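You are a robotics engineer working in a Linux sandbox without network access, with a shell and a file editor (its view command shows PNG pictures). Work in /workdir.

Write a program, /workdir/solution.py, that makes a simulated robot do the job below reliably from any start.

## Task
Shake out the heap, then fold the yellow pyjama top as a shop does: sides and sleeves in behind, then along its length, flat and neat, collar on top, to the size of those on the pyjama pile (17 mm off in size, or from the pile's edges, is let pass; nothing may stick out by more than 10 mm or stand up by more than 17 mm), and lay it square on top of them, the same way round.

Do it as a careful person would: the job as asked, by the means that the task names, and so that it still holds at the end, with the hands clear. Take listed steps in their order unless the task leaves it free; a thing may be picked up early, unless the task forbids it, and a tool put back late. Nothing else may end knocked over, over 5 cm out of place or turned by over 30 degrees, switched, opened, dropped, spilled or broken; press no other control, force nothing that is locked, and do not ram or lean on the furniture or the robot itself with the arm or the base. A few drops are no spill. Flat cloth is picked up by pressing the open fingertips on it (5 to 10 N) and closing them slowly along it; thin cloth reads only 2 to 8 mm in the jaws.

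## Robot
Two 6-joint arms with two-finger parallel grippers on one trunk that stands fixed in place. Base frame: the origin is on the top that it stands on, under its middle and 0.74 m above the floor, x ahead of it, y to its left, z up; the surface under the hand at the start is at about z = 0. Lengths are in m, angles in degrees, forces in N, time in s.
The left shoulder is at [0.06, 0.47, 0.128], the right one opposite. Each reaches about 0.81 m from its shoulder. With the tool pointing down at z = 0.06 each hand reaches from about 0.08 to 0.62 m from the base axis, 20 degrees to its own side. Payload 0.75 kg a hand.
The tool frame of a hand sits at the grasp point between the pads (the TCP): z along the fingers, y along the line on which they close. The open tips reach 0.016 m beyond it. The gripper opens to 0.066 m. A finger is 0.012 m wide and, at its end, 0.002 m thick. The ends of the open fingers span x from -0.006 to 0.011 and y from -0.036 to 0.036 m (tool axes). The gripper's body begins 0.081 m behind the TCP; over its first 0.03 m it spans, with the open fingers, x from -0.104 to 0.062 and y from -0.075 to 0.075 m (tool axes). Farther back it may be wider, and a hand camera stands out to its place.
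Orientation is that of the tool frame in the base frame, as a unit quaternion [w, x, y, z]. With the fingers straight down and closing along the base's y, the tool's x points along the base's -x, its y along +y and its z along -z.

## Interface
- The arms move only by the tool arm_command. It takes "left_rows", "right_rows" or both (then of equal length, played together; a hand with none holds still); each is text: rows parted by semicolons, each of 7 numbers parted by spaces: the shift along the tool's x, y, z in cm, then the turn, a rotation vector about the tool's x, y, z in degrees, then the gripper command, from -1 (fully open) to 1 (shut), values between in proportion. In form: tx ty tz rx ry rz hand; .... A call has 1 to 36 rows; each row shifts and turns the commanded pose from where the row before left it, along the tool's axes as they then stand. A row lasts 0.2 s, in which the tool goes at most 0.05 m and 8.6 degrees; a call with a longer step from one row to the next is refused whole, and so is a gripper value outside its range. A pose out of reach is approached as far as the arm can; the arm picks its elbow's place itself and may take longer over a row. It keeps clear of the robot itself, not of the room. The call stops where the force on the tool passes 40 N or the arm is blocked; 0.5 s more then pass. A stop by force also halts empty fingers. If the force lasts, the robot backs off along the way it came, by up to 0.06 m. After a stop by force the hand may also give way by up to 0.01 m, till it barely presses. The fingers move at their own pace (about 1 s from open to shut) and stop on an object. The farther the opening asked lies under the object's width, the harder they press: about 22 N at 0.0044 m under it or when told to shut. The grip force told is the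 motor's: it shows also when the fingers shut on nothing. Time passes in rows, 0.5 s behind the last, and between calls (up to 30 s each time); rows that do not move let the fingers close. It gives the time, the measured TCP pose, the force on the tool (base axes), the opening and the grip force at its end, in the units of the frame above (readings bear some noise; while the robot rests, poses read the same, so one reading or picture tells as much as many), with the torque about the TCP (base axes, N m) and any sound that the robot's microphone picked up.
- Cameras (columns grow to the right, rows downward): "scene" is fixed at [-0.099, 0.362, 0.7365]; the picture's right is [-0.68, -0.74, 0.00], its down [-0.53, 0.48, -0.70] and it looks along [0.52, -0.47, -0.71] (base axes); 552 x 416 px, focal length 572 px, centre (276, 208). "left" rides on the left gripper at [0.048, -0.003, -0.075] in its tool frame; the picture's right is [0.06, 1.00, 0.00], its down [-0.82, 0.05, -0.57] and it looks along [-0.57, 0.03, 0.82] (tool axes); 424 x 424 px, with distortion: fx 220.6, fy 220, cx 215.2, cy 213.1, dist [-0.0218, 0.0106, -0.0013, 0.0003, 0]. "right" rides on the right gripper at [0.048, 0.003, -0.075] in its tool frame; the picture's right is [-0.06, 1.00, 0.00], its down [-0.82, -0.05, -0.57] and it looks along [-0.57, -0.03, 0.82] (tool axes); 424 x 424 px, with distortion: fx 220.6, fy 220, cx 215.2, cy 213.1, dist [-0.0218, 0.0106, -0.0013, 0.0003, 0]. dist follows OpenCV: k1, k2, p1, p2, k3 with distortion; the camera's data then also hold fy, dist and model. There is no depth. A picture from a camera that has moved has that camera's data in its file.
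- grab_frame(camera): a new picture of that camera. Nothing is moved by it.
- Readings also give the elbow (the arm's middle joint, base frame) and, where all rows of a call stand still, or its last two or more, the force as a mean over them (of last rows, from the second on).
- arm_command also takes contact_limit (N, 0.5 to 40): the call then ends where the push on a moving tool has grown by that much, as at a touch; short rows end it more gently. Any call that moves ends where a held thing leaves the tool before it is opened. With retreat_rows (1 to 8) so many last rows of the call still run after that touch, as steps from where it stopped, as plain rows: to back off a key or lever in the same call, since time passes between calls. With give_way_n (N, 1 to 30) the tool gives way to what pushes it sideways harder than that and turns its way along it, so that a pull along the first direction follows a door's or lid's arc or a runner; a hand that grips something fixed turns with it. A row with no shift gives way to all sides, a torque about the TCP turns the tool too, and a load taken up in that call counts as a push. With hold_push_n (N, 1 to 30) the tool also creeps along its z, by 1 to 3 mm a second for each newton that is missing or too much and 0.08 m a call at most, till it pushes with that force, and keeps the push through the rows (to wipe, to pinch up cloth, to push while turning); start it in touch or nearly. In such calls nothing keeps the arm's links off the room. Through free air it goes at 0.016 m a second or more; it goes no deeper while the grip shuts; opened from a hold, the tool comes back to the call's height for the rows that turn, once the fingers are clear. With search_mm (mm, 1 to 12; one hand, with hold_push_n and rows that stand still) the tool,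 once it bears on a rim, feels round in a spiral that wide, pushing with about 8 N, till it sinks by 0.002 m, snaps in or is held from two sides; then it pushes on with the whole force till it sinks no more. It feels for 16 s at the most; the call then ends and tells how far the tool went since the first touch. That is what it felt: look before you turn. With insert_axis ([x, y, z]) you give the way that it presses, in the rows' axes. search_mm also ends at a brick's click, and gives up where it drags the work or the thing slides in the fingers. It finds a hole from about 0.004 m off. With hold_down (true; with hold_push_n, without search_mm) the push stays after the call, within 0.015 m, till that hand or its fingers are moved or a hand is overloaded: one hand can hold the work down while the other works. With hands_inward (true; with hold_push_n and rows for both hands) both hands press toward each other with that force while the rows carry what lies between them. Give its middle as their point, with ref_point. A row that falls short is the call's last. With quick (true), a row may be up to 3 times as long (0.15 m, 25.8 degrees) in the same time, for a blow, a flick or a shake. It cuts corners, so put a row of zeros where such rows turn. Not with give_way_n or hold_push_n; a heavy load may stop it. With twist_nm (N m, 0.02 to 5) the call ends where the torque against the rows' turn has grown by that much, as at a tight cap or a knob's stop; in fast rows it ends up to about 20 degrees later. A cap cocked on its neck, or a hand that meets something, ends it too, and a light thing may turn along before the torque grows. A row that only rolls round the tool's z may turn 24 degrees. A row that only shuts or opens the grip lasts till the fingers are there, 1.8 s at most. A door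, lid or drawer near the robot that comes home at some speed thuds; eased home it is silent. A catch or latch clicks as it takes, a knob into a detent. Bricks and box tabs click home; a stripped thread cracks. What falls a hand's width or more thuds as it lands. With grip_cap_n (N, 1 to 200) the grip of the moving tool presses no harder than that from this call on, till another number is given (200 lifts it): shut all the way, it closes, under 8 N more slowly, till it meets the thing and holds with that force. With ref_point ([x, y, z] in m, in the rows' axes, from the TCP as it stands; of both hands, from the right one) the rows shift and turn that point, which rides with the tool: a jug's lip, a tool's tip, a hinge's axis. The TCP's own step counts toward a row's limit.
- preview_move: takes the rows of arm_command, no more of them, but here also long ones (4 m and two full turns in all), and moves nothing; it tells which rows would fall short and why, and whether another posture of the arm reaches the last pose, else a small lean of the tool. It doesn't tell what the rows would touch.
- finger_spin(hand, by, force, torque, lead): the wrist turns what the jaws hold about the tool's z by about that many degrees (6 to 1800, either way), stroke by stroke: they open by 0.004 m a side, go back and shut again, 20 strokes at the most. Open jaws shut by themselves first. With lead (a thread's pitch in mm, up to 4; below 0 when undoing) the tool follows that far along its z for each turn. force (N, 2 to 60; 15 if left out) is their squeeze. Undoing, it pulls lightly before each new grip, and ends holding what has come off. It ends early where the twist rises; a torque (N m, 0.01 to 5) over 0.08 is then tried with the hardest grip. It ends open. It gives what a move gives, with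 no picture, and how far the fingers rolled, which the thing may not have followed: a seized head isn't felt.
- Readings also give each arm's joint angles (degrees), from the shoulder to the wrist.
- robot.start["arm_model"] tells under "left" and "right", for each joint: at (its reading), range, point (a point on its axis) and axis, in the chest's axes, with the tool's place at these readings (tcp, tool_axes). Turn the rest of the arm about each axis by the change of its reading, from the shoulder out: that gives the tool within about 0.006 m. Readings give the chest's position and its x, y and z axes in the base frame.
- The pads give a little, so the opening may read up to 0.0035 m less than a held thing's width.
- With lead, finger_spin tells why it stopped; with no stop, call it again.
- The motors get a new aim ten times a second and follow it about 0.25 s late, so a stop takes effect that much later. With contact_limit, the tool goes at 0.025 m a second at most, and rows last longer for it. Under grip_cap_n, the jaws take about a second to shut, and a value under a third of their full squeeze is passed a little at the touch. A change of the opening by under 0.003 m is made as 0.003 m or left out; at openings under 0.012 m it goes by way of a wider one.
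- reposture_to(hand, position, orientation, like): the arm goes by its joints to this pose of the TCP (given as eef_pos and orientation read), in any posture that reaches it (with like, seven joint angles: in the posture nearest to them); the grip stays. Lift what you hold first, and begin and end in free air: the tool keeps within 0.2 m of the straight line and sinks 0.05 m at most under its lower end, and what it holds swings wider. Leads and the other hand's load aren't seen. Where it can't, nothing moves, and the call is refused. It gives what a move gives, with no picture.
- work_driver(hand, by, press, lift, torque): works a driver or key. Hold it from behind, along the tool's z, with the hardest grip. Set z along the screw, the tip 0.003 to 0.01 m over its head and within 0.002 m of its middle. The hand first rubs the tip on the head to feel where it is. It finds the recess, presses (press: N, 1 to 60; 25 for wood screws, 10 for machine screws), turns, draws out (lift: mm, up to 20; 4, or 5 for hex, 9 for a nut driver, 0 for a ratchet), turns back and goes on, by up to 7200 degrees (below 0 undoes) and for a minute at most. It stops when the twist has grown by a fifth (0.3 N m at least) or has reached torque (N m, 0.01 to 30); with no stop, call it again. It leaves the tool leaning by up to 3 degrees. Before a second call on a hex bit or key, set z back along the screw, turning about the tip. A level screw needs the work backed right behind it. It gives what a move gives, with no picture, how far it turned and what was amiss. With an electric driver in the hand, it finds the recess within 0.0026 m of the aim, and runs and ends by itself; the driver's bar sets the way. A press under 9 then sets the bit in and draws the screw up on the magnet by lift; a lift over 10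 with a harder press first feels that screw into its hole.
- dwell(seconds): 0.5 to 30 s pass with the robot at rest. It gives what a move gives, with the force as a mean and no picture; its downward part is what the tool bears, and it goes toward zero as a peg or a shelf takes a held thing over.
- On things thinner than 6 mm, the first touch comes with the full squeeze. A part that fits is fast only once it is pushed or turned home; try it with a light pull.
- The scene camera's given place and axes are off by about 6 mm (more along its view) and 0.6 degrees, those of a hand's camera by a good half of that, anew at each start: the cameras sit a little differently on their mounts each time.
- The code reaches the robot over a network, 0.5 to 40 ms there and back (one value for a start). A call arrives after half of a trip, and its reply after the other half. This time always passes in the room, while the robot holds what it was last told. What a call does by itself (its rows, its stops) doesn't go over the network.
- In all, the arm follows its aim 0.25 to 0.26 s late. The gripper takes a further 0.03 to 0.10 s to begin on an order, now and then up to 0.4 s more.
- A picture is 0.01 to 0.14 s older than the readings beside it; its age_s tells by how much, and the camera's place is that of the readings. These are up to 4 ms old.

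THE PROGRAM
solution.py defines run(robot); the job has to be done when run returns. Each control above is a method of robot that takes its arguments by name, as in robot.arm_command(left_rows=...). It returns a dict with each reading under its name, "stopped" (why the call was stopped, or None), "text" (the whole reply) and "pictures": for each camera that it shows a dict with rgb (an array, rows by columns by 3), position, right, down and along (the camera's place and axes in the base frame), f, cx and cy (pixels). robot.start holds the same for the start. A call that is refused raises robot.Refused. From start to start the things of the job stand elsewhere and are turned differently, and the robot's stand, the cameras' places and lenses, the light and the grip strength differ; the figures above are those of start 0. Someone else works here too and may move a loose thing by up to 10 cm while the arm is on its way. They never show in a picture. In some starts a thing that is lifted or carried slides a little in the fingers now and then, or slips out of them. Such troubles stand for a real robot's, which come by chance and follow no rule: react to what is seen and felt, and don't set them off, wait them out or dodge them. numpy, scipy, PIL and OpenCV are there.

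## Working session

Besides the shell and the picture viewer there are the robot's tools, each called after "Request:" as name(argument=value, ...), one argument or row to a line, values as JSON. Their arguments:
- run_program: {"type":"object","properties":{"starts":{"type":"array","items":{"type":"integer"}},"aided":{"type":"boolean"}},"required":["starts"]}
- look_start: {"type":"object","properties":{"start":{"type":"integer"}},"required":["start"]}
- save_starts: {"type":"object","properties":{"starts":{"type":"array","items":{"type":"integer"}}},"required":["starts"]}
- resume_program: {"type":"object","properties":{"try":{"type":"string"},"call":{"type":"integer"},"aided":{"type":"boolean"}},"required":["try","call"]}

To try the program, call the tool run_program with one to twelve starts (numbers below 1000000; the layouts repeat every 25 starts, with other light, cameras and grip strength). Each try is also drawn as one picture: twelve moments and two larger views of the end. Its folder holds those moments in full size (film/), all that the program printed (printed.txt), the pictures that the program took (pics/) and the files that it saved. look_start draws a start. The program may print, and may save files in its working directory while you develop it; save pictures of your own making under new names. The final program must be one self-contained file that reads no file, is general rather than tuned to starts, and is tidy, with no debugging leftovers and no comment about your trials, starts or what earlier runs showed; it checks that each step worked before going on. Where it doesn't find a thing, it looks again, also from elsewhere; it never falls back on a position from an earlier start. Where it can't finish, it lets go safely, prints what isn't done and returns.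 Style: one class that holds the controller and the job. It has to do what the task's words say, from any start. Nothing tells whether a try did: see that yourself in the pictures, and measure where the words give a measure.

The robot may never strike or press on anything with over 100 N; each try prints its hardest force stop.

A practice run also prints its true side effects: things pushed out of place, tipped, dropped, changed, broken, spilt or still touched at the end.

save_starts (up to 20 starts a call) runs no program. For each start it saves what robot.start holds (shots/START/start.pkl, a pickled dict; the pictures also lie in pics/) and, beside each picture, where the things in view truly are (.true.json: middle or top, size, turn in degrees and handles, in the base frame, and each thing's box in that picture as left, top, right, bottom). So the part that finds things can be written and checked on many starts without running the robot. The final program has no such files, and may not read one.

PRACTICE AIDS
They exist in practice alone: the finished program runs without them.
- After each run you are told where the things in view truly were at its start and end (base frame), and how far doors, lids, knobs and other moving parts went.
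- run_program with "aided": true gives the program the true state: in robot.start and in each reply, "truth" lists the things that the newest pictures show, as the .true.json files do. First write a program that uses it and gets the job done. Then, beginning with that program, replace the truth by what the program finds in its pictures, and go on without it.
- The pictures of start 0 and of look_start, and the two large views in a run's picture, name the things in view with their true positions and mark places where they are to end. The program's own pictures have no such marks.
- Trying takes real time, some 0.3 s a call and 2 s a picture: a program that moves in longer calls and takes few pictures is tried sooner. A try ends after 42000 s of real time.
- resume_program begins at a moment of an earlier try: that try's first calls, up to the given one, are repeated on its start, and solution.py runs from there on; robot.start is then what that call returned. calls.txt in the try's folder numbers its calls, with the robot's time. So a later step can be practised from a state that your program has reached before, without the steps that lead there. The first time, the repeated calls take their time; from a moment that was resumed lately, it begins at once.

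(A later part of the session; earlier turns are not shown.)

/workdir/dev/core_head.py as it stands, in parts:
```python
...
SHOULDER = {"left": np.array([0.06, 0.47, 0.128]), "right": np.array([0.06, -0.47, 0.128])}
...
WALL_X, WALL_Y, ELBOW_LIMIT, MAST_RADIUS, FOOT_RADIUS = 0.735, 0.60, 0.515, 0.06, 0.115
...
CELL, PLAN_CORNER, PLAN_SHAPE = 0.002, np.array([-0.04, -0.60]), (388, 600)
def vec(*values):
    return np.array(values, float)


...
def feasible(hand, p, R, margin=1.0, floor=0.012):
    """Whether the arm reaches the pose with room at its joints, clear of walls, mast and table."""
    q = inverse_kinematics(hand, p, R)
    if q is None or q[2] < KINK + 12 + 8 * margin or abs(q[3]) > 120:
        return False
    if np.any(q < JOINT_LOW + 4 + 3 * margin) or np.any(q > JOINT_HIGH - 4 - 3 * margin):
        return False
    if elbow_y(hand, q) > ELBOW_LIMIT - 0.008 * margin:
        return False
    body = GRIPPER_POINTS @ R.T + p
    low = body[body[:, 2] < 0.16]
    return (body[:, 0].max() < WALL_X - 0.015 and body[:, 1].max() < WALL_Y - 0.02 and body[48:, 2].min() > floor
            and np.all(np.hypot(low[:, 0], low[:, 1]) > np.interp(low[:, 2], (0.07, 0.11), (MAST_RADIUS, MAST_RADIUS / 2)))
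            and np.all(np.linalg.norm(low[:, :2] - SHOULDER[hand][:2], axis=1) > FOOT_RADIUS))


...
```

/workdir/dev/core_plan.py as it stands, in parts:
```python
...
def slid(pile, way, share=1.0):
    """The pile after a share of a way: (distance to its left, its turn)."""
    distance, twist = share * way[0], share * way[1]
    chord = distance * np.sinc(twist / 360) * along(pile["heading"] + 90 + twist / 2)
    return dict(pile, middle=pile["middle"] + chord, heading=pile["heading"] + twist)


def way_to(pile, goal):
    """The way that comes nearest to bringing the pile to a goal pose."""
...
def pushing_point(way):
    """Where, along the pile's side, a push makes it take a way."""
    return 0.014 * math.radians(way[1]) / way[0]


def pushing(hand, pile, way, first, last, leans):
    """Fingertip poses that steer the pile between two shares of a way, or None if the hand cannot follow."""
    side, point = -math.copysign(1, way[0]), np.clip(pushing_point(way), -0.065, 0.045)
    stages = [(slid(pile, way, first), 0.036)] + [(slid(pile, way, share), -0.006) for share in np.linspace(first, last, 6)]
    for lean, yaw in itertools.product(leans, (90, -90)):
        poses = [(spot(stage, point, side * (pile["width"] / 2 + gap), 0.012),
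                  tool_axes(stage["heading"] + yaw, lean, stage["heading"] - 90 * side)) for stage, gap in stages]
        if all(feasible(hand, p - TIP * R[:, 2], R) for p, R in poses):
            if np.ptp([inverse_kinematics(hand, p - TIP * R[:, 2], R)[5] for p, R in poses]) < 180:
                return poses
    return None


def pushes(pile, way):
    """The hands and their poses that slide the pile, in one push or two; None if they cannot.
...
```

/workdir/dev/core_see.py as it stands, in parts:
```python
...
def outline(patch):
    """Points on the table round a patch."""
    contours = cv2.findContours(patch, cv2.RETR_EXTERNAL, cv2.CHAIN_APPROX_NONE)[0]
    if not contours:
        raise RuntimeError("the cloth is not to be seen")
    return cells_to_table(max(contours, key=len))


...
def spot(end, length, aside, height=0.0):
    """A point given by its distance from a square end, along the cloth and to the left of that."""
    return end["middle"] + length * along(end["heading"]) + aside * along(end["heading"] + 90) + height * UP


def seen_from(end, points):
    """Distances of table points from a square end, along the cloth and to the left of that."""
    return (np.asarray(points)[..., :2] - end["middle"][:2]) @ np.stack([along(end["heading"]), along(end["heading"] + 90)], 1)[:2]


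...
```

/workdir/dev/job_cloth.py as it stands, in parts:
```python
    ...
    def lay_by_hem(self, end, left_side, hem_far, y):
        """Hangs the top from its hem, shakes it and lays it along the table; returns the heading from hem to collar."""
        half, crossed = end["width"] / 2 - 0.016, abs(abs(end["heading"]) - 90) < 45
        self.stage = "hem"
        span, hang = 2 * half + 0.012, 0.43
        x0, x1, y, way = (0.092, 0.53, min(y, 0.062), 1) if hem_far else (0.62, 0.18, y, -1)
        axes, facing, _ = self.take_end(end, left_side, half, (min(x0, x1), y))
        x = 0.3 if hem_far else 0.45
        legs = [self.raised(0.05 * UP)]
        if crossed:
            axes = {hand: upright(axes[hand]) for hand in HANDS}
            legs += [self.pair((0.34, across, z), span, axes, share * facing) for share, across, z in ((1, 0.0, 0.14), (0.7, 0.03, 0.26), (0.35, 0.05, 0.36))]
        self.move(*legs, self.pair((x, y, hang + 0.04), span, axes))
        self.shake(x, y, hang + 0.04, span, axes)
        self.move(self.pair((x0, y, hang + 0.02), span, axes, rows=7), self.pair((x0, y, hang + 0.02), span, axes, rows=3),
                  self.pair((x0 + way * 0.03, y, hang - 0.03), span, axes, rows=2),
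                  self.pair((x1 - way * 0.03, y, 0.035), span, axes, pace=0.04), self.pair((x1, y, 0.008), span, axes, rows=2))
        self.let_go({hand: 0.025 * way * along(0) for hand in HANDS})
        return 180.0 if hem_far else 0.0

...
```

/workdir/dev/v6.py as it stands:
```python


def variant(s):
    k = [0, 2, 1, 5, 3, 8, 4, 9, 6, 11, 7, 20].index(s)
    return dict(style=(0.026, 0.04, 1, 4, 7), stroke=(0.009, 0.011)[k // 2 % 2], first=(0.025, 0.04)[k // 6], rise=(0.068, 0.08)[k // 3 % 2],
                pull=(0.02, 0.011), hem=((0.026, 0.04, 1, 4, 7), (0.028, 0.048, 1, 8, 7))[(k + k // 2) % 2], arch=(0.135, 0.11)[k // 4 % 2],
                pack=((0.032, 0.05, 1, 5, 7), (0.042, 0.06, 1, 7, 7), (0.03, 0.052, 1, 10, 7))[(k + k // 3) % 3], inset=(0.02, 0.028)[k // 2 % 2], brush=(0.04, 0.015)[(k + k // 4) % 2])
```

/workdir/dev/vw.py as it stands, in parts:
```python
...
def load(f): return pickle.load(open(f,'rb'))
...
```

```bash
cd /workdir/dev; cat core_cam.py core_see.py; cat /tmp/t2.py; cat fake2.py; cat fk
```

```text
def camera_axes(picture):
    u, _, v = np.linalg.svd(np.stack([picture["right"], picture["down"], picture["along"]], 1))
    return u @ v


def lens(picture):
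    K = np.array([[picture["f"], 0, picture["cx"]], [0, picture.get("fy", picture["f"]), picture["cy"]], [0, 0, 1]], float)
    return K, np.asarray(picture.get("dist", np.zeros(5)), float)


def sight_rays(picture, pixels):
    """Unit directions, in the camera's axes, of pixels."""
    flat = cv2.undistortPoints(np.asarray(pixels, float).reshape(-1, 1, 2), *lens(picture)).reshape(-1, 2)
    rays = np.c_[flat, np.ones(len(flat))]
    return rays / np.linalg.norm(rays, axis=1, keepdims=True)


def finger_mask(picture):
    """The pixels that the open fingers hide in a hand camera's picture."""
    mask = np.zeros(picture["rgb"].shape[:2], np.uint8)
    if "dist" in picture:
        cv2.fillPoly(mask, [np.array([(160, 150), (0, 188), (0, 424), (80, 424), (165, 195)]),
                            np.array([(278, 150), (424, 188), (424, 424), (345, 424), (275, 195)])], 1)
    return mask


def features(picture):
    """Sight rays and descriptors of the picture's distinct spots, the black robot left out."""
    rgb = picture["rgb"]
    value = cv2.GaussianBlur(rgb.max(2), (0, 0), 2)
    hidden = cv2.dilate((value < 0.42 * np.median(value)).astype(np.uint8), np.ones((7, 7), np.uint8)) | finger_mask(picture)
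    spots, described = cv2.SIFT_create(700, contrastThreshold=0.012).detectAndCompute(
        cv2.cvtColor(rgb, cv2.COLOR_RGB2GRAY), 255 * (1 - hidden))
    if len(spots) < 2:
        return np.zeros((0, 3)), np.zeros((0, 128), np.float32)
    return sight_rays(picture, [s.pt for s in spots]), np.sqrt(described / (described.sum(1, keepdims=True) + 1e-9))


def corrected_camera(picture, errors):
    """Place and axes of a camera, given the errors of its mount and of its arm's joint readings."""
    position, axes = np.asarray(picture["position"], float), picture["axes"]
    mount_turn = cv2.Rodrigues(errors[6:9])[0]
    if picture["camera"] == "scene":
        return position + errors[9:], mount_turn @ axes
    p, R = forward_kinematics(picture["camera"], picture["joints"])[:2]
    q, S = forward_kinematics(picture["camera"], picture["joints"] + np.degrees(errors[:6]))[:2]
    return q + S @ (R.T @ (position - p) + errors[9:]), S @ mount_turn @ R.T @ axes


def calibrate(pictures):
    """Errors of joints and mounts that make the sight rays to matching spots meet; and the rays that do, per camera."""
    found = [features(picture) for picture in pictures]
    matcher, pairs = cv2.BFMatcher(), []
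    for i, (rays_i, described_i) in enumerate(found):
        for j, (rays_j, described_j) in enumerate(found[:i]):
            if min(len(rays_i), len(rays_j)) < 2 or np.linalg.norm(pictures[i]["position"] - pictures[j]["position"]) < 0.02:
                continue
            good = [m for m, second in matcher.knnMatch(described_i, described_j, k=2) if m.distance < 0.78 * second.distance]
            if len(good) >= 6:
                pairs += [(i, j, *rays_i[m.queryIdx], *rays_j[m.trainIdx]) for m in good]
    if not pairs:
        raise RuntimeError("the cameras show nothing to take their bearings from")
    pairs = np.array(pairs)
    first, second = pairs[:, 0].astype(int), pairs[:, 1].astype(int)
    cameras = HANDS + ("scene",)
    owner = np.array([cameras.index(picture["camera"]) for picture in pictures])
    arm_spread = [0.02, 0.01, 0.01] + [0.06] * 3 + [0.005] * 3 + [0.003] * 3
    spread = np.array(arm_spread * 2 + [1e-6] * 6 + [0.008] * 3 + [0.006] * 3)

    def misses(x):
        placed = [corrected_camera(picture, x.reshape(3, 12)[k]) for picture, k in zip(pictures, owner)]
        positions, axes = np.array([c[0] for c in placed]), np.array([c[1] for c in placed])
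        a = np.einsum("nij,nj->ni", axes[first], pairs[:, 2:5])
        b = np.einsum("nij,nj->ni", axes[second], pairs[:, 5:8])
        base = positions[first] - positions[second]
        normal_a, normal_b = np.cross(base, a), np.cross(base, b)
        return (a * normal_b).sum(1) / np.sqrt((normal_a ** 2).sum(1) + (normal_b ** 2).sum(1) + 1e-12)

    x = np.zeros(len(spread))
    for scale in [0.06] * 3 + [0.03] * 3 + [0.012] * 3 + [0.006] * 3 + [0.003] * 5:
        miss = misses(x)
        weight = 0.3 / scale ** 2 / (1 + (miss / scale) ** 2) ** 2
        slopes = np.stack([(misses(x + 1e-6 * step) - miss) / 1e-6 for step in np.eye(len(x))], 1)
        x -= np.linalg.solve(slopes.T @ (slopes * weight[:, None]) + np.diag(spread ** -2.0),
                             slopes.T @ (weight * miss) + x / spread ** 2)
    meet = np.abs(misses(x)) < 0.004
    support = {camera: int(np.sum(meet & ((owner[first] == k) | (owner[second] == k)))) for k, camera in enumerate(cameras)}
    return dict(zip(cameras, x.reshape(3, 12))), support


def cells_to_table(cells):
    """Table coordinates of OpenCV points (column, row) of the plan view."""
    return PLAN_CORNER + CELL * np.asarray(cells, float).reshape(-1, 2)[:, ::-1]


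def project(picture, points):
    """Pixels of points and their distance ahead of the camera."""
    local = (np.asarray(points, np.float32) - picture["place"].astype(np.float32)) @ picture["view"].astype(np.float32)
    depth = np.maximum(local[..., 2], 1e-3)
    x, y = np.clip(local[..., 0] / depth, -1.6, 1.6), np.clip(local[..., 1] / depth, -1.6, 1.6)
    K, (k1, k2, p1, p2, k3) = lens(picture)
    r2 = x * x + y * y
    radial = 1 + r2 * (k1 + r2 * (k2 + r2 * k3))
    u = K[0, 0] * (x * radial + 2 * p1 * x * y + p2 * (r2 + 2 * x * x)) + K[0, 2]
    v = K[1, 1] * (y * radial + p1 * (r2 + 2 * y * y) + 2 * p2 * x * y) + K[1, 2]
    return np.stack([u, v], -1).astype(np.float32), depth


def plan_points(height, step=1):
    rows, columns = np.mgrid[:PLAN_SHAPE[0]:step, :PLAN_SHAPE[1]:step]
    return np.stack([PLAN_CORNER[0] + CELL * rows, PLAN_CORNER[1] + CELL * columns, np.full(rows.shape, height)], -1)


def colour_layers(picture):
    """Per pixel, from 0 to 1: yellow cloth, the pile's top, white print, and not hidden by the robot.

    Colours are judged against the wood of the table in the same picture.
    """
    def chroma(blur):
        smooth = cv2.GaussianBlur(picture["rgb"].astype(np.float32), (0, 0), blur)
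        log = np.log(smooth + 3)
        return np.stack([log[..., 0] - log[..., 1], log[..., 1] - log[..., 2], smooth.max(2)], -1)

    fine, coarse, fingers = chroma(0.7), chroma(1.6), finger_mask(picture)
    on_table = cv2.remap(coarse * (1 - fingers)[..., None], project(picture, plan_points(0.0, 3))[0], None, cv2.INTER_NEAREST)
    warm = on_table[(on_table[..., 0] > 0.08) & (on_table[..., 1] > 0.2) & (on_table[..., 2] > 35)]
    if len(warm) < 50:
        return np.zeros(fingers.shape + (4,), np.float32)
    tint = warm[:, 1] - warm[:, 0]
    wood = np.median(warm[tint < np.percentile(tint, 15) + 0.16], 0)
    red, yellow = fine[..., 0] - wood[0], fine[..., 1] - wood[1]
    neutral = (np.abs(coarse[..., 0] - wood[0] + 0.25) < 0.22) & (np.abs(coarse[..., 1] - wood[1] + 0.42) < 0.25)
    robot = (neutral & (coarse[..., 2] < 0.55 * wood[2])) | (coarse[..., 2] < 0.2 * wood[2])
    hidden = cv2.dilate(cv2.morphologyEx(robot.astype(np.uint8), cv2.MORPH_OPEN, np.ones((5, 5), np.uint8)) | fingers,
                        np.ones((7, 7), np.uint8))
    cloth = np.clip((yellow - red - 0.05) / 0.26, 0, 1) * (red > -0.3) * (yellow > 0)
    pile = np.clip((-red - 0.2) / 0.35, 0, 1) * np.clip((yellow + 0.8) / 0.2, 0, 1)
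    white = (yellow < -0.25) & (red > -0.42) & (fine[..., 2] > 0.85 * wood[2])
    return np.stack([cloth, pile, white, 1 - hidden], -1).astype(np.float32)


def plan_views(pictures, height):
    """Each picture's colour layers laid on a level plane, and how much each cell of it counts."""
    points, layers, weights = plan_points(height), [], []
    for picture in pictures:
        pixels, depth = project(picture, points)
        flat = cv2.remap(picture["layers"], pixels, None, cv2.INTER_LINEAR)
        steep = (picture["place"][2] - height) / np.linalg.norm(points - picture["place"], axis=2)
        layers.append(flat[..., :3])
        weights.append((flat[..., 3] > 0.99) * np.clip(steep - 0.35, 0, 1) ** 2 / depth ** 2)
    return np.array(layers), np.array(weights, np.float32)


def plan(pictures, height):
    """The blended plan view: layers for cloth, pile and print, and where anything was seen."""
    layers, weights = plan_views(pictures, height)
    total = weights.sum(0)
    return (layers * weights[..., None]).sum(0) / (total[..., None] + 1e-9), total > 0


def largest_patch(mask):
    """The largest connected part of a mask, with its holes filled."""
    mask = cv2.morphologyEx(mask.astype(np.uint8), cv2.MORPH_OPEN, np.ones((3, 3), np.uint8))
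    contours = cv2.findContours(mask, cv2.RETR_EXTERNAL, cv2.CHAIN_APPROX_NONE)[0]
    patch = np.zeros(mask.shape, np.uint8)
    if contours:
        cv2.drawContours(patch, [max(contours, key=cv2.contourArea)], -1, 1, cv2.FILLED)
    return patch


def outline(patch):
    """Points on the table round a patch."""
    contours = cv2.findContours(patch, cv2.RETR_EXTERNAL, cv2.CHAIN_APPROX_NONE)[0]
    if not contours:
        raise RuntimeError("the cloth is not to be seen")
    return cells_to_table(max(contours, key=len))


def cloth_patch(pictures, height):
    """The yellow top in plan, its print included, and the area of the print that shows."""
    layers = plan(pictures, height)[0]
    yellow = largest_patch(layers[..., 0] > 0.5)
    hull = cv2.fillConvexPoly(np.zeros_like(yellow), cv2.convexHull(cv2.findNonZero(yellow)), 1) if yellow.any() else yellow
    white = cv2.morphologyEx((layers[..., 2] > 0.5).astype(np.uint8), cv2.MORPH_OPEN, np.ones((3, 3), np.uint8)) & hull
    return largest_patch(cv2.morphologyEx(yellow | white, cv2.MORPH_CLOSE, np.ones((3, 3), np.uint8))), white


def footprint(pictures, height=0.006):
    """The part of the table that a heap covers from all sides."""
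    layers, weights = plan_views(pictures, height)
    bare = ((np.maximum(layers[..., 0], layers[..., 2]) < 0.3) * weights).sum(0)
    return largest_patch(bare < 0.12 * weights.sum(0))


def distance_field(patch):
    """A function that tells how far points lie outside a patch (below zero: inside)."""
    field = cv2.distanceTransform(1 - patch, cv2.DIST_L2, 5) - cv2.distanceTransform(patch, cv2.DIST_L2, 5)
    field = CELL * (field - 0.5 * np.sign(field))
    return lambda points: map_coordinates(field, ((np.asarray(points)[:, :2] - PLAN_CORNER) / CELL).T, order=1, mode="nearest")


def tip_of(patch, point, radius=0.035):
    """The direction in which the cloth spreads from a point of its outline."""
    near = cells_to_table(cv2.findNonZero(patch)) - point
    return unit(vec(*near[np.linalg.norm(near, axis=1) < radius].mean(0), 0.0))


def spot(end, length, aside, height=0.0):
    """A point given by its distance from a square end, along the cloth and to the left of that."""
    return end["middle"] + length * along(end["heading"]) + aside * along(end["heading"] + 90) + height * UP


def seen_from(end, points):
    """Distances of table points from a square end, along the cloth and to the left of that."""
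    return (np.asarray(points)[..., :2] - end["middle"][:2]) @ np.stack([along(end["heading"]), along(end["heading"] + 90)], 1)[:2]


def square_end(patch, width, depth, near=None):
    """The end of a patch that is most like the end of a strip of this width, with straight sides `depth` long.

    Gives its middle, the heading into the cloth, its width, and the share of its edges that lie as they should.
    """
    distance = distance_field(patch)
    across, down = np.linspace(-0.45, 0.45, 31), np.linspace(0.012, depth, 20)

    def misses(x):
        end = {"middle": vec(x[0], x[1], 0), "heading": 1000 * x[2]}
        return distance(np.vstack([spot(end, 0.0, x[3] * across[:, None])] + [spot(end, down[:, None], side * x[3] / 2) for side in (-1, 1)]))

    edge = outline(patch)
    centre = cells_to_table(cv2.findNonZero(patch)).mean(0)
    corners = cv2.approxPolyDP(cv2.convexHull(edge.astype(np.float32)), 0.004, True).reshape(-1, 2)
    guesses = []
    for a, b in itertools.permutations(corners.astype(float), 2):
        heading = heading_of(b - a) + 90
        if 0.6 * width < np.linalg.norm(b - a) < 1.25 * width and along(heading)[:2] @ (centre - a) > 0:
            if near is None or abs(wrapped(heading - near)) < 35:
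                guesses.append(vec(*(a + b) / 2, heading / 1000, np.linalg.norm(b - a)))
    fits = []
    for x in sorted(guesses, key=lambda x: np.minimum(np.abs(misses(x)), 0.03).sum())[:6]:
        for scale in (0.01, 0.003):
            x = least_squares(misses, x, loss="cauchy", f_scale=scale, x_scale=0.01, diff_step=1e-3, max_nfev=25).x
        fit = np.mean(1 / (1 + (misses(x) / 0.007) ** 4))
        fits.append((fit - 2 * abs(x[3] - width), {"middle": vec(x[0], x[1], 0), "heading": wrapped(1000 * x[2]), "width": x[3], "fit": fit}))
    return max(fits, key=lambda item: item[0])[1] if fits else None


def length_of(end, patch, half_width):
    """How far a patch reaches from its square end, within a band round its middle."""
    local = seen_from(end, outline(patch))
    return local[np.abs(local[:, 1]) < half_width, 0].max() + CELL / 2


import sys,os,time
exec(open('/workdir/dev/fake2.py').read().split("if __name__")[0])
os.chdir('/tmp'); rng=np.random.default_rng(0)
lean=lambda ps:[(h[0],round(math.degrees(math.acos(-p[0][1][2,2])))) for h,p in ps]
for n,x,y,h in json.load(open('/workdir/dev/piles.json'))[int(sys.argv[1])::2]:
    pile=dict(middle=vec(x,y,0),heading=h,length=0.229,width=0.189); t=time.time()
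    yc=min(0.062,max(0.045,max(spot(pile,a,0.09)[1] for a in (-0.11,0.09))+0.29))
    patch=np.zeros(PLAN_SHAPE,'u1'); patch[int((0.115+.04)/CELL):int((0.345+.04)/CELL),int((yc-.097+.6)/CELL):int((yc+.097+.6)/CELL)]=1
    try:
        w=way_into_reach(pile,outline(patch)[::5]); th=slid(pile,w); b=way_to(th,pile); res=[]
        for k in range(3):
            r=Fake(0); job=ns['Dev'](r); job.v=ns['variant']((0,1,3)[k]); job.glance=lambda t:None; job.last_truth=dict(neck=[0,0,1],own_corners=0); job.park(*HANDS)
            p2=dict(th,middle=th['middle']+(0,1,-1)[k]*vec(0.01,-0.01,0),heading=th['heading']-(0,1,-1)[k]*4)
            try: job.lay_on_pile(dict(middle=vec(0.345,yc,0),heading=180+(0,4,-4)[k],width=0.19,length=0.23),patch,p2); res.append('ok')
            except RuntimeError as e: res.append(str(e)[4:])
        print(n,h,th['middle'][:2].round(2),np.round(w,2),[round(float(np.linalg.norm((spot(th,a,0.075)-SHOULDER['left'])[:2])),2) for a in (-0.12,0.085)],lean(pushes(pile,w)),lean(pushes(th,b)),res)
    except RuntimeError as e: print(n,yc,e)
"""kinematic stand-in with a flat painted world"""
import pickle, sys, os, glob, json, numpy as np, cv2
from scipy.spatial.transform import Rotation as Rot
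src = open('/workdir/solution.py').read(); ns = {}; exec(src, ns); globals().update({k: v for k, v in ns.items() if not k.startswith('__')})
def shirt(kind, hem, heading):
    e = {"middle": vec(*hem, 0), "heading": heading}
    h = {"flat": [(0, .162), (.25, .162), (.245, .21), (.33, .222), (.375, .155), (.43, .058), (.41, 0)],
         "flop": [(0, .162), (.2, .162), (.26, .24), (.28, .22), (.28, 0)], "strip": [(0, .095), (.41, .095), (.43, .058), (.41, 0)],
         "pack": [(.205, .095), (.41, .095), (.43, .058), (.41, 0)]}[kind]
    P = np.array([spot(e, *q) for q in h + [(a, -b) for a, b in h[::-1]]])
    return P, [spot(e, .015, .15), spot(e, .015, -.15), spot(e, .32, -.25), spot(e, .32, .25)]
class Fake:
    class Refused(Exception): pass
    def __init__(s, n):
        s.start = pickle.load(open(f'/workdir/shots/{n}/start.pkl', 'rb')); s.cur = dict(s.start); s.t = 0; s.n = n
        s.P = {h: (np.array(s.start[h + '_eef_pos']), Rot.from_quat(np.roll(s.start[h + '_orientation'], -1))) for h in HANDS}
        s.mount = {}
        for h in HANDS:
            p, R = s.P[h]; pic = s.start['pictures'][h]; s.mount[h] = (R.inv().apply(pic['position'] - p), R.inv().as_matrix() @ camera_axes(pic))
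        for f in glob.glob(f'/workdir/shots/{n}/pics/*.true.json'):
            for t in json.load(open(f))['things']:
                if 'folded' in t['name'] and t['centre'][2] > 0.025: s.pile = t
        s.B = n % 25 in (2, 5, 8, 9, 11, 12, 20, 21, 23); s.releases = 0; s.closed = False; s.low = 9; s.gap = 9
    def arm_command(s, quick=False, **kw):
        for h in HANDS:
            if h + '_rows' not in kw: continue
            p, R = s.P[h]; rows = [np.array(r.split(), float) for r in kw[h + '_rows'].split(';')]; k = 3 if quick else 1
            assert len(rows) <= 36
            for r in rows:
                assert np.linalg.norm(r[:3]) <= 5.0 * k and np.linalg.norm(r[3:6]) <= 8.6 * k and abs(r[6]) <= 1, r
                p = p + R.apply(r[:3] / 100); R = R * Rot.from_rotvec(r[3:6], degrees=True)
                if s.t > 3 and not feasible(h, p, R.as_matrix(), -0.5): print('infeasible', s.t, h, p.round(3), inverse_kinematics(h, p, R.as_matrix()))
            if 'hold_push_n' in kw: p = p + 0.008 * R.apply(kw.get('insert_axis', [0, 0, 1]))
            s.P[h] = (p, R); s.cur[h + '_eef_pos'] = list(p); s.cur[h + '_orientation'] = list(np.roll(R.as_quat(), 1)); s.cur[h + '_finger_gap'] = max(0.004, 0.033 * (1 - r[6]))
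            if 'hold_push_n' in kw: s.P[h] = (p + 0.005 * R.apply(kw.get('insert_axis', [0, 0, 1])), R)
            q = inverse_kinematics(h, p, R.as_matrix()) * JOINT_SIGN[h]; s.cur[h + '_joint angles'] = list(np.insert(q, 2, 0))
        closed = any(s.cur[h + '_finger_gap'] < 0.005 for h in HANDS); s.releases += s.closed and not closed; s.closed = closed
        s.t += 0.5 + 0.2 * len(rows); s.cur['time_s'] = s.t; s.cur['stopped'] = None
        return dict(s.cur)
    def reposture_to(s, hand, position, orientation, like=None):
        s.P[hand] = (np.array(position), Rot.from_quat(np.roll(orientation, -1))); s.t += 1
        return dict(s.cur)
    def world(s):
        k = s.releases; hem, hd = (0.555, 0.05), 178
        if k == 0: return np.array([(.2, .07, 0), (.224, .156, 0), (.33, .14, 0), (.39, .02, 0), (.344, -.056, 0), (.25, -.03, 0)]), [vec(0, 0, 0)] * 4, None
        if k == 1: return (*shirt('flop', (0.49, 0.03), 176), vec(0.25, 0.04, 0) if s.B else None)
        if k == 2: return (*shirt('flop', (0.34, -0.03), 92), None) if s.B else (*shirt('flat', (0.165, 0.05), 2), vec(0.42, 0.04, 0))
        return (*shirt('flat' if k < 7 else 'strip' if k == 7 else 'pack', hem, hd), None)
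    def grab_frame(s, camera):
        pic = dict(s.start['pictures'][camera])
        if camera in HANDS:
            p, R = s.P[camera]; pic['position'] = p + R.apply(s.mount[camera][0]); pic['right'], pic['down'], pic['along'] = (R.as_matrix() @ s.mount[camera][1]).T
        pic['place'], pic['view'] = np.array(pic['position']), camera_axes(pic)
        im = np.zeros_like(pic['rgb']); im[:] = (165, 120, 78)
        def fill(P, c):
            P = np.vstack([np.linspace(a, b, 20) for a, b in zip(P, np.roll(P, -1, 0))]); cv2.fillPoly(im, [np.round(project(pic, P)[0] * 8).astype('i4')], c, cv2.LINE_AA, 3)
        disc = lambda c: np.array([c + 0.03 * along(a) for a in range(0, 360, 20)])
        P, own, moon = s.world(); fill(P, (175, 138, 58))
        if moon is not None: fill(disc(moon), (220, 220, 215))
        e = {"middle": vec(*s.pile['centre'][:2], 0.04), "heading": s.pile['yaw'] + 90}
        fill(np.array([spot(e, *q) for q in ((-.11, .09), (.095, .09), (.11, .055), (.095, 0), (.11, -.055), (.095, -.09), (-.11, -.09))]), (60, 130, 120)); fill(disc(spot(e, -0.04, 0)), (220, 220, 215))
        pic['rgb'] = im; s.t += 0.05
        return dict(s.cur, pictures={camera: pic}, truth=[dict(name='yellow', neck=[0,0,1], own_corners=[list(p) for p in own])])
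def moved(r):
    def slide(self, pile, way):
        there = ns['Job'].slide(self, pile, way); r.pile = dict(centre=there['middle'], yaw=there['heading'] - 90); return there
    return slide
if __name__ == '__main__':
    ns['calibrate'] = lambda pics: ({c: np.zeros(12) for c in HANDS + ('scene',)}, {c: 9999 for c in HANDS + ('scene',)})
    for n in sys.argv[1:]:
        os.system(f'rm -rf /tmp/fk{n}; mkdir -p /tmp/fk{n}'); os.chdir(f'/tmp/fk{n}')
        r = Fake(int(n)); ns['Dev'].slide = moved(r); r.v = ns['variant'](int(n)); ns['run'](r); print('sim time', round(r.t), 'releases', r.releases)
#!/bin/bash
cd /workdir; python3 dev/fake2.py 0 1 2 3 4 5 > /tmp/a.txt 2>&1 & python3 dev/fake2.py 6 7 8 9 20 11 > /tmp/b.txt 2>&1; wait; cat /tmp/a.txt /tmp/b.txt | cut -c1-150 | uniq -w 25 | grep -v " real "
```

```bash
cd /workdir/dev; python3 - <<'E'
import re
s=open('job_cloth.py').read()
s=s.replace("(0.092, 0.53, min(y, 0.062), 1)","(0.107, 0.545, min(y, 0.062), 1)")
open('job_cloth.py','w').write(s)
s=open('core_head.py').read()
s=s.replace("np.interp(low[:, 2], (0.07, 0.11), (MAST_RADIUS, MAST_RADIUS / 2))","np.interp(low[:, 2], (0.03, 0.085, 0.1), (MAST_RADIUS, 0.048, 0.025))")
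open('core_head.py','w').write(s)
s=open('/tmp/t2.py').read()
s=s.replace("0.115+.04","0.122+.04").replace("0.345+.04","0.352+.04").replace("vec(0.345,yc,0)","vec(0.352,yc,0)")
open('/tmp/t2.py','w').write(s)
E
grep -n "top {" ../runs/015_start*/log.txt | tail -0; grep -h "\] pack {" ../runs/015_start*/log.txt | cut -c1-200; ./mk job_pile.py job_cloth.py devrun.py v6.py; cd /workdir; (python3 /tmp/t2.py 0 > /tmp/a.txt 2>&1 & python3 /tmp/t2.py 1 > /tmp/b.txt 2>&1; wait); cat /tmp/a.txt /tmp/b.txt | cut -c1-220
```

```text
[296.3 1761 #205] pack {'middle': array([0.3534, 0.0551, 0.    ]), 'heading': -173.34804767667993, 'width': 0.21671461957867813, 'fit': 0.9136658, 'length': 0.23008115695594802}
[336.6 2087 #223] pack {'middle': array([0.3457, 0.0478, 0.    ]), 'heading': -176.85652326524092, 'width': 0.2083443328816689, 'fit': 0.80850244, 'length': 0.2176614343399563}
[323.0 1965 #222] pack {'middle': array([0.3443, 0.0593, 0.    ]), 'heading': -178.6966870989122, 'width': 0.1995339663810603, 'fit': 0.9106168, 'length': 0.22461415185037595}
[348.5 2030 #241] pack {'middle': array([0.3356, 0.0507, 0.    ]), 'heading': -173.97902546068678, 'width': 0.22049464357770604, 'fit': 0.9310794, 'length': 0.22605947111236438}
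[307.8 1926 #205] pack {'middle': array([0.3381, 0.0464, 0.    ]), 'heading': -176.78013711815015, 'width': 0.20611563567581148, 'fit': 0.8241546, 'length': 0.2219143327738249}
[328.3 2024 #222] pack {'middle': array([0.3437, 0.0471, 0.    ]), 'heading': 177.83472355383174, 'width': 0.18150351520838387, 'fit': 0.98265105, 'length': 0.22355046371358867}
0 2 [ 0.35 -0.18] [ 0.19 10.  ] [0.62, 0.66] [('r', 30)] [('r', 30)] ['ok', 'ok', 'right hand cannot reach [ 0.12 -0.02  0.02]']
2 21 [ 0.3  -0.22] [0.22 0.  ] [0.67, 0.66] [('r', 30)] [('r', 30)] ['ok', 'ok', 'right hand cannot reach [ 0.12 -0.02  0.02]']
4 -27 [ 0.44 -0.15] [ 0.27 60.  ] [0.67, 0.66] [('r', 30)] [('r', 10)] ['ok', 'ok', 'right hand cannot reach [ 0.12 -0.02  0.02]']
6 0 [ 0.34 -0.19] [ 0.24 15.  ] [0.63, 0.66] [('r', 30)] [('r', 30)] ['ok', 'ok', 'right hand cannot reach [ 0.12 -0.02  0.02]']
8 1 [ 0.38 -0.18] [ 0.24 25.  ] [0.66, 0.66] [('r', 30)] [('r', 30)] ['ok', 'ok', 'right hand cannot reach [ 0.12 -0.02  0.02]']
10 15 [ 0.35 -0.19] [0.19 0.  ] [0.63, 0.66] [('r', 30)] [('r', 30)] ['ok', 'ok', 'right hand cannot reach [ 0.12 -0.02  0.02]']
12 -15 [ 0.36 -0.18] [ 0.19 30.  ] [0.63, 0.66] [('r', 30)] [('r', 25)] ['ok', 'ok', 'right hand cannot reach [ 0.12 -0.02  0.02]']
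14 20 [ 0.26 -0.19] [  0.21 -25.  ] [0.58, 0.66] [('r', 10)] [('r', 30)] ['ok', 'ok', 'right hand cannot reach [ 0.12 -0.02  0.02]']
16 -16 [ 0.38 -0.18] [ 0.21 35.  ] [0.64, 0.66] [('r', 30)] [('r', 25)] ['ok', 'ok', 'right hand cannot reach [ 0.12 -0.02  0.02]']
18 -12 [ 0.41 -0.16] [ 0.24 40.  ] [0.66, 0.65] [('r', 30)] [('l', 40), ('r', 25)] ['ok', 'ok', 'right hand cannot reach [ 0.12 -0.02  0.02]']
20 0.062 the pile cannot be brought within reach of both hands
22 -7 [ 0.42 -0.16] [ 0.19 35.  ] [0.66, 0.66] [('r', 30)] [('r', 15)] ['ok', 'ok', 'right hand cannot reach [ 0.12 -0.02  0.02]']
24 19 [ 0.34 -0.19] [0.21 0.  ] [0.64, 0.65] [('r', 30)] [('r', 30)] ['ok', 'ok', 'right hand cannot reach [ 0.12 -0.02  0.02]']
1 15 [ 0.27 -0.21] [ 0.22 -5.  ] [0.63, 0.65] [('r', 30)] [('r', 30)] ['ok', 'ok', 'right hand cannot reach [ 0.12 -0.02  0.02]']
3 31 [ 0.2  -0.19] [  0.18 -20.  ] [0.61, 0.61] [('r', 10)] [('r', 30)] ['ok', 'ok', 'right hand cannot reach [ 0.12 -0.01  0.02]']
5 13 [ 0.31 -0.19] [0.22 0.  ] [0.63, 0.65] [('r', 30)] [('r', 30)] ['ok', 'ok', 'right hand cannot reach [ 0.12 -0.02  0.02]']
7 29 [ 0.28 -0.22] [ 0.15 -5.  ] [0.67, 0.64] [('r', 30)] [('r', 30)] ['ok', 'right hand cannot reach [ 0.13 -0.03  0.02]', 'ok']
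9 -2 [ 0.28 -0.19] [0.16 5.  ] [0.6, 0.65] [('r', 30)] [('r', 30)] ['ok', 'ok', 'right hand cannot reach [ 0.12 -0.02  0.02]']
11 3 [ 0.39 -0.18] [ 0.29 25.  ] [0.66, 0.65] [('r', 30)] [('r', 30)] ['ok', 'ok', 'right hand cannot reach [ 0.12 -0.02  0.02]']
13 32 [ 0.37 -0.18] [0.18 0.  ] [0.68, 0.64] [('r', 30)] [('r', 30)] ['ok', 'ok', 'hands would meet']
15 -14 [ 0.39 -0.15] [ 0.19 30.  ] [0.61, 0.65] [('r', 30)] [('l', 40), ('r', 25)] ['ok', 'ok', 'right hand cannot reach [ 0.12 -0.01  0.02]']
17 -13 [ 0.3  -0.18] [ 0.18 20.  ] [0.6, 0.65] [('r', 30)] [('r', 30)] ['ok', 'ok', 'right hand cannot reach [ 0.12 -0.02  0.02]']
19 -17 [ 0.4  -0.17] [ 0.21 45.  ] [0.66, 0.66] [('r', 30)] [('r', 25)] ['ok', 'ok', 'right hand cannot reach [ 0.12 -0.02  0.02]']
21 34 [ 0.33 -0.2 ] [  0.26 -10.  ] [0.66, 0.65] [('r', 30)] [('r', 30)] ['ok', 'ok', 'right hand cannot reach [ 0.12 -0.02  0.02]']
23 -23 [ 0.43 -0.16] [ 0.27 55.  ] [0.67, 0.66] [('r', 30)] [('r', 15)] ['ok', 'ok', 'right hand cannot reach [ 0.12 -0.02  0.02]']
```

```bash
cd /workdir/dev; python3 -c "
import json
for r in json.load(open('piles.json')): print(r,end=' ')
"; cat > /tmp/t3.py <<'E'
import sys,os,time
exec(open('/workdir/dev/fake2.py').read().split("if __name__")[0])
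n,x,y,h=json.load(open('/workdir/dev/piles.json'))[20]
pile=dict(middle=vec(x,y,0),heading=h,length=0.229,width=0.189)
yc=0.062
patch=np.zeros(PLAN_SHAPE,'u1'); patch[int((0.122+.04)/CELL):int((0.352+.04)/CELL),int((yc-.097+.6)/CELL):int((yc+.097+.6)/CELL)]=1
cloth=outline(patch)[::5]
options=[]
for way in itertools.product(np.arange(0.03, 0.36, 0.015), range(-60, 61, 5)):
    there = slid(pile, way)
    room = np.hypot(*np.maximum(0, np.abs(seen_from(there, cloth)) - (pile["length"] / 2, pile["width"] / 2)).T).min()
    first, last = (spot(there, ahead, 0.075) - SHOULDER["left"] for ahead in (-0.12, 0.085))
    reach = max(np.hypot(*first[:2]) - 0.02, np.hypot(*last[:2]))
    if room>0.025 and reach<0.75 and abs(pushing_point(way))<0.075: print(np.round(way,3),there['middle'].round(2),round(room,3),first.round(2),round(reach,2),bool(pushes(pile,way)),bool(pushes(there,way_to(there,pile))))
E
python3 /tmp/t3.py | head -50
```

```text
[0, 0.374, -0.37, 2] [1, 0.317, -0.428, 15] [2, 0.385, -0.43, 21] [3, 0.266, -0.358, 31] [4, 0.457, -0.412, -27] [5, 0.359, -0.411, 13] [6, 0.373, -0.425, 0] [7, 0.347, -0.354, 29] [8, 0.44, -0.411, 1] [9, 0.285, -0.353, -2] [10, 0.398, -0.376, 15] [11, 0.462, -0.45, 3] [12, 0.358, -0.369, -15] [13, 0.468, -0.336, 32] [14, 0.287, -0.399, 20] [15, 0.39, -0.343, -14] [16, 0.382, -0.382, -16] [17, 0.294, -0.362, -13] [18, 0.442, -0.394, -12] [19, 0.421, -0.375, -17] [20, 0.455, -0.344, -28] [21, 0.451, -0.42, 34] [22, 0.453, -0.348, -7] [23, 0.455, -0.416, -23] [24, 0.406, -0.387, 19] [ 0.15 45.  ] [ 0.47 -0.2   0.  ] 0.098 [ 0.27 -0.63 -0.13] 0.74 True False
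[ 0.165 40.   ] [ 0.48 -0.18  0.  ] 0.078 [ 0.28 -0.61 -0.13] 0.74 True False
[ 0.165 45.   ] [ 0.47 -0.18  0.  ] 0.085 [ 0.27 -0.62 -0.13] 0.73 True False
[ 0.165 50.   ] [ 0.46 -0.18  0.  ] 0.089 [ 0.26 -0.63 -0.13] 0.72 True False
[ 0.18 35.  ] [ 0.49 -0.17  0.  ] 0.058 [ 0.3  -0.58 -0.13] 0.75 True False
[ 0.18 40.  ] [ 0.48 -0.17  0.  ] 0.065 [ 0.29 -0.59 -0.13] 0.73 True False
[ 0.18 45.  ] [ 0.47 -0.17  0.  ] 0.071 [ 0.28 -0.6  -0.13] 0.72 True False
[ 0.18 50.  ] [ 0.46 -0.17  0.  ] 0.075 [ 0.26 -0.62 -0.13] 0.7 True False
[ 0.18 55.  ] [ 0.46 -0.17  0.  ] 0.078 [ 0.26 -0.63 -0.13] 0.69 True False
[ 0.195 35.   ] [ 0.49 -0.16  0.  ] 0.046 [ 0.3  -0.57 -0.13] 0.74 True False
[ 0.195 40.   ] [ 0.48 -0.15  0.  ] 0.051 [ 0.29 -0.58 -0.13] 0.72 True False
[ 0.195 45.   ] [ 0.47 -0.15  0.  ] 0.058 [ 0.28 -0.59 -0.13] 0.71 True False
[ 0.195 50.   ] [ 0.46 -0.16  0.  ] 0.062 [ 0.27 -0.6  -0.13] 0.69 True False
[ 0.195 55.   ] [ 0.46 -0.16  0.  ] 0.065 [ 0.26 -0.61 -0.13] 0.68 True False
[ 0.21 30.  ] [ 0.5  -0.14  0.  ] 0.041 [ 0.32 -0.54 -0.13] 0.75 True False
[ 0.21 35.  ] [ 0.49 -0.14  0.  ] 0.035 [ 0.3  -0.55 -0.13] 0.73 True False
[ 0.21 40.  ] [ 0.48 -0.14  0.  ] 0.037 [ 0.29 -0.56 -0.13] 0.71 True False
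[ 0.21 45.  ] [ 0.47 -0.14  0.  ] 0.044 [ 0.28 -0.57 -0.13] 0.7 True False
[ 0.21 50.  ] [ 0.47 -0.14  0.  ] 0.049 [ 0.27 -0.59 -0.13] 0.68 True False
[ 0.21 55.  ] [ 0.46 -0.14  0.  ] 0.052 [ 0.26 -0.6  -0.13] 0.67 True False
[ 0.21 60.  ] [ 0.45 -0.14  0.  ] 0.053 [ 0.25 -0.61 -0.13] 0.66 True False
[ 0.225 30.   ] [ 0.51 -0.13  0.  ] 0.04 [ 0.32 -0.53 -0.13] 0.74 True False
[ 0.225 35.   ] [ 0.5  -0.13  0.  ] 0.026 [ 0.31 -0.54 -0.13] 0.72 True False
[ 0.225 45.   ] [ 0.48 -0.13  0.  ] 0.031 [ 0.28 -0.56 -0.13] 0.69 True False
[ 0.225 50.   ] [ 0.47 -0.13  0.  ] 0.036 [ 0.27 -0.57 -0.13] 0.67 True False
[ 0.225 55.   ] [ 0.46 -0.13  0.  ] 0.039 [ 0.26 -0.59 -0.13] 0.66 True False
[ 0.225 60.   ] [ 0.45 -0.13  0.  ] 0.041 [ 0.25 -0.6  -0.13] 0.65 True False
[ 0.24 30.  ] [ 0.51 -0.11  0.  ] 0.043 [ 0.33 -0.51 -0.13] 0.73 True False
[ 0.24 55.  ] [ 0.46 -0.11  0.  ] 0.026 [ 0.26 -0.57 -0.13] 0.65 True False
[ 0.24 60.  ] [ 0.45 -0.11  0.  ] 0.028 [ 0.25 -0.58 -0.13] 0.63 True False
[ 0.255 25.   ] [ 0.52 -0.1   0.  ] 0.063 [ 0.35 -0.49 -0.13] 0.74 True False
[ 0.255 30.   ] [ 0.51 -0.1   0.  ] 0.046 [ 0.33 -0.5  -0.13] 0.73 True False
[ 0.255 35.   ] [ 0.5 -0.1  0. ] 0.028 [ 0.31 -0.51 -0.13] 0.71 True False
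[ 0.27 25.  ] [ 0.53 -0.09  0.  ] 0.067 [ 0.35 -0.47 -0.13] 0.74 True False
[ 0.27 30.  ] [ 0.52 -0.08  0.  ] 0.049 [ 0.33 -0.48 -0.13] 0.72 True False
[ 0.27 35.  ] [ 0.5  -0.08  0.  ] 0.03 [ 0.32 -0.49 -0.13] 0.7 True False
[ 0.285 25.   ] [ 0.53 -0.07  0.  ] 0.07 [ 0.35 -0.46 -0.13] 0.73 True False
[ 0.285 30.   ] [ 0.52 -0.07  0.  ] 0.053 [ 0.34 -0.47 -0.13] 0.71 True False
[ 0.285 35.   ] [ 0.51 -0.07  0.  ] 0.033 [ 0.32 -0.48 -0.13] 0.69 True False
[ 0.3 20. ] [ 0.55 -0.06  0.  ] 0.087 [ 0.38 -0.44 -0.13] 0.75 True False
[ 0.3 25. ] [ 0.53 -0.06  0.  ] 0.073 [ 0.36 -0.45 -0.13] 0.73 True False
[ 0.3 30. ] [ 0.52 -0.06  0.  ] 0.056 [ 0.34 -0.45 -0.13] 0.7 True False
[ 0.3 35. ] [ 0.51 -0.05  0.  ] 0.036 [ 0.32 -0.46 -0.13] 0.68 True False
[ 0.315 20.   ] [ 0.55 -0.05  0.  ] 0.089 [ 0.38 -0.42 -0.13] 0.74 True False
[ 0.315 25.   ] [ 0.54 -0.04  0.  ] 0.076 [ 0.36 -0.43 -0.13] 0.72 True False
[ 0.315 30.   ] [ 0.53 -0.04  0.  ] 0.059 [ 0.34 -0.44 -0.13] 0.7 True False
[ 0.315 35.   ] [ 0.51 -0.04  0.  ] 0.038 [ 0.32 -0.45 -0.13] 0.68 True False
[ 0.33 20.  ] [ 0.56 -0.03  0.  ] 0.092 [ 0.39 -0.41 -0.13] 0.74 True False
[ 0.33 25.  ] [ 0.54 -0.03  0.  ] 0.08 [ 0.37 -0.42 -0.13] 0.71 True False
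[ 0.33 30.  ] [ 0.53 -0.03  0.  ] 0.063 [ 0.35 -0.43 -0.13] 0.69 True False
```

```bash
cd /workdir/dev; python3 - <<'E'
s=open('core_plan.py').read()
s=s.replace('''    side, point = -math.copysign(1, way[0]), np.clip(pushing_point(way), -0.065, 0.045)
''','''    side = -math.copysign(1, way[0])
''')
s=s.replace('''    for lean, yaw in itertools.product(leans, (90, -90)):
        poses = [(spot(stage, point, side''','''    for nearer, lean, yaw in itertools.product((0.0, 0.025), leans, (90, -90)):
        point = np.clip(pushing_point(way), -0.065, 0.045) - nearer
        poses = [(spot(stage, max(point, -0.065), side''')
open('core_plan.py','w').write(s)
s=open('v6.py').read()
s=s.replace("(0.032, 0.05, 1, 5, 7), (0.042, 0.06, 1, 7, 7), (0.03, 0.052, 1, 10, 7)","(0.032, 0.05, 1, 4, 7), (0.044, 0.062, 1, 5, 7), (0.03, 0.052, 1, 7, 7)")
open('v6.py','w').write(s)
E
./mk job_pile.py job_cloth.py devrun.py v6.py; cd /workdir; (python3 /tmp/t2.py 0 > /tmp/a.txt 2>&1 & python3 /tmp/t2.py 1 > /tmp/b.txt 2>&1; wait); cat /tmp/a.txt /tmp/b.txt | cut -c1-220 | sed "s/\['ok', 'ok', 'ok'\]/OK/"
```

```text
0 2 [ 0.35 -0.18] [ 0.19 10.  ] [0.62, 0.66] [('r', 30)] [('r', 30)] OK
2 21 [ 0.3  -0.22] [0.22 0.  ] [0.67, 0.66] [('r', 30)] [('r', 30)] OK
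4 -27 [ 0.44 -0.14] [ 0.29 60.  ] [0.66, 0.65] [('r', 30)] [('r', 20)] OK
6 0 [ 0.34 -0.19] [ 0.24 15.  ] [0.63, 0.66] [('r', 30)] [('r', 30)] OK
8 1 [ 0.38 -0.18] [ 0.24 25.  ] [0.66, 0.66] [('r', 30)] [('r', 30)] OK
10 15 [ 0.35 -0.19] [0.19 0.  ] [0.63, 0.66] [('r', 30)] [('r', 30)] OK
12 -15 [ 0.36 -0.18] [ 0.19 30.  ] [0.63, 0.66] [('r', 30)] [('r', 25)] OK
14 20 [ 0.26 -0.19] [  0.21 -25.  ] [0.58, 0.66] [('r', 10)] [('r', 30)] OK
16 -16 [ 0.38 -0.18] [ 0.21 35.  ] [0.64, 0.66] [('r', 30)] [('r', 25)] OK
18 -12 [ 0.41 -0.16] [ 0.24 40.  ] [0.66, 0.65] [('r', 30)] [('r', 30)] OK
20 -28 [ 0.45 -0.13] [ 0.22 60.  ] [0.65, 0.65] [('r', 30)] [('r', 10)] OK
22 -7 [ 0.42 -0.16] [ 0.19 35.  ] [0.66, 0.66] [('r', 30)] [('r', 30)] OK
24 19 [ 0.34 -0.19] [0.21 0.  ] [0.64, 0.65] [('r', 30)] [('r', 30)] OK
1 15 [ 0.27 -0.21] [ 0.22 -5.  ] [0.63, 0.65] [('r', 30)] [('r', 30)] OK
3 31 [ 0.2  -0.19] [  0.18 -20.  ] [0.61, 0.61] [('r', 10)] [('r', 30)] OK
5 13 [ 0.31 -0.19] [0.22 0.  ] [0.63, 0.65] [('r', 30)] [('r', 30)] OK
7 29 [ 0.28 -0.22] [ 0.15 -5.  ] [0.67, 0.64] [('r', 30)] [('r', 30)] OK
9 -2 [ 0.28 -0.19] [0.16 5.  ] [0.6, 0.65] [('r', 30)] [('r', 30)] OK
11 3 [ 0.39 -0.18] [ 0.29 25.  ] [0.66, 0.65] [('r', 30)] [('r', 30)] OK
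13 32 [ 0.37 -0.18] [0.18 0.  ] [0.68, 0.64] [('r', 30)] [('r', 30)] OK
15 -14 [ 0.39 -0.15] [ 0.19 30.  ] [0.61, 0.65] [('r', 30)] [('l', 40), ('r', 25)] OK
17 -13 [ 0.3  -0.18] [ 0.18 20.  ] [0.6, 0.65] [('r', 30)] [('r', 30)] OK
19 -17 [ 0.4  -0.17] [ 0.21 45.  ] [0.66, 0.66] [('r', 30)] [('r', 25)] OK
21 34 [ 0.33 -0.2 ] [  0.26 -10.  ] [0.66, 0.65] [('r', 30)] [('r', 30)] OK
23 -23 [ 0.45 -0.14] [ 0.29 50.  ] [0.65, 0.66] [('r', 30)] [('r', 10)] OK
```

```bash
cd /workdir/dev; ./fk
```

```text
sim time 397 releases 9
sim time 402 releases 9
sim time 373 releases 9
sim time 402 releases 9
sim time 396 releases 9
sim time 374 releases 9
sim time 399 releases 9
sim time 396 releases 9
sim time 372 releases 9
sim time 370 releases 9
sim time 368 releases 9
sim time 375 releases 9
```

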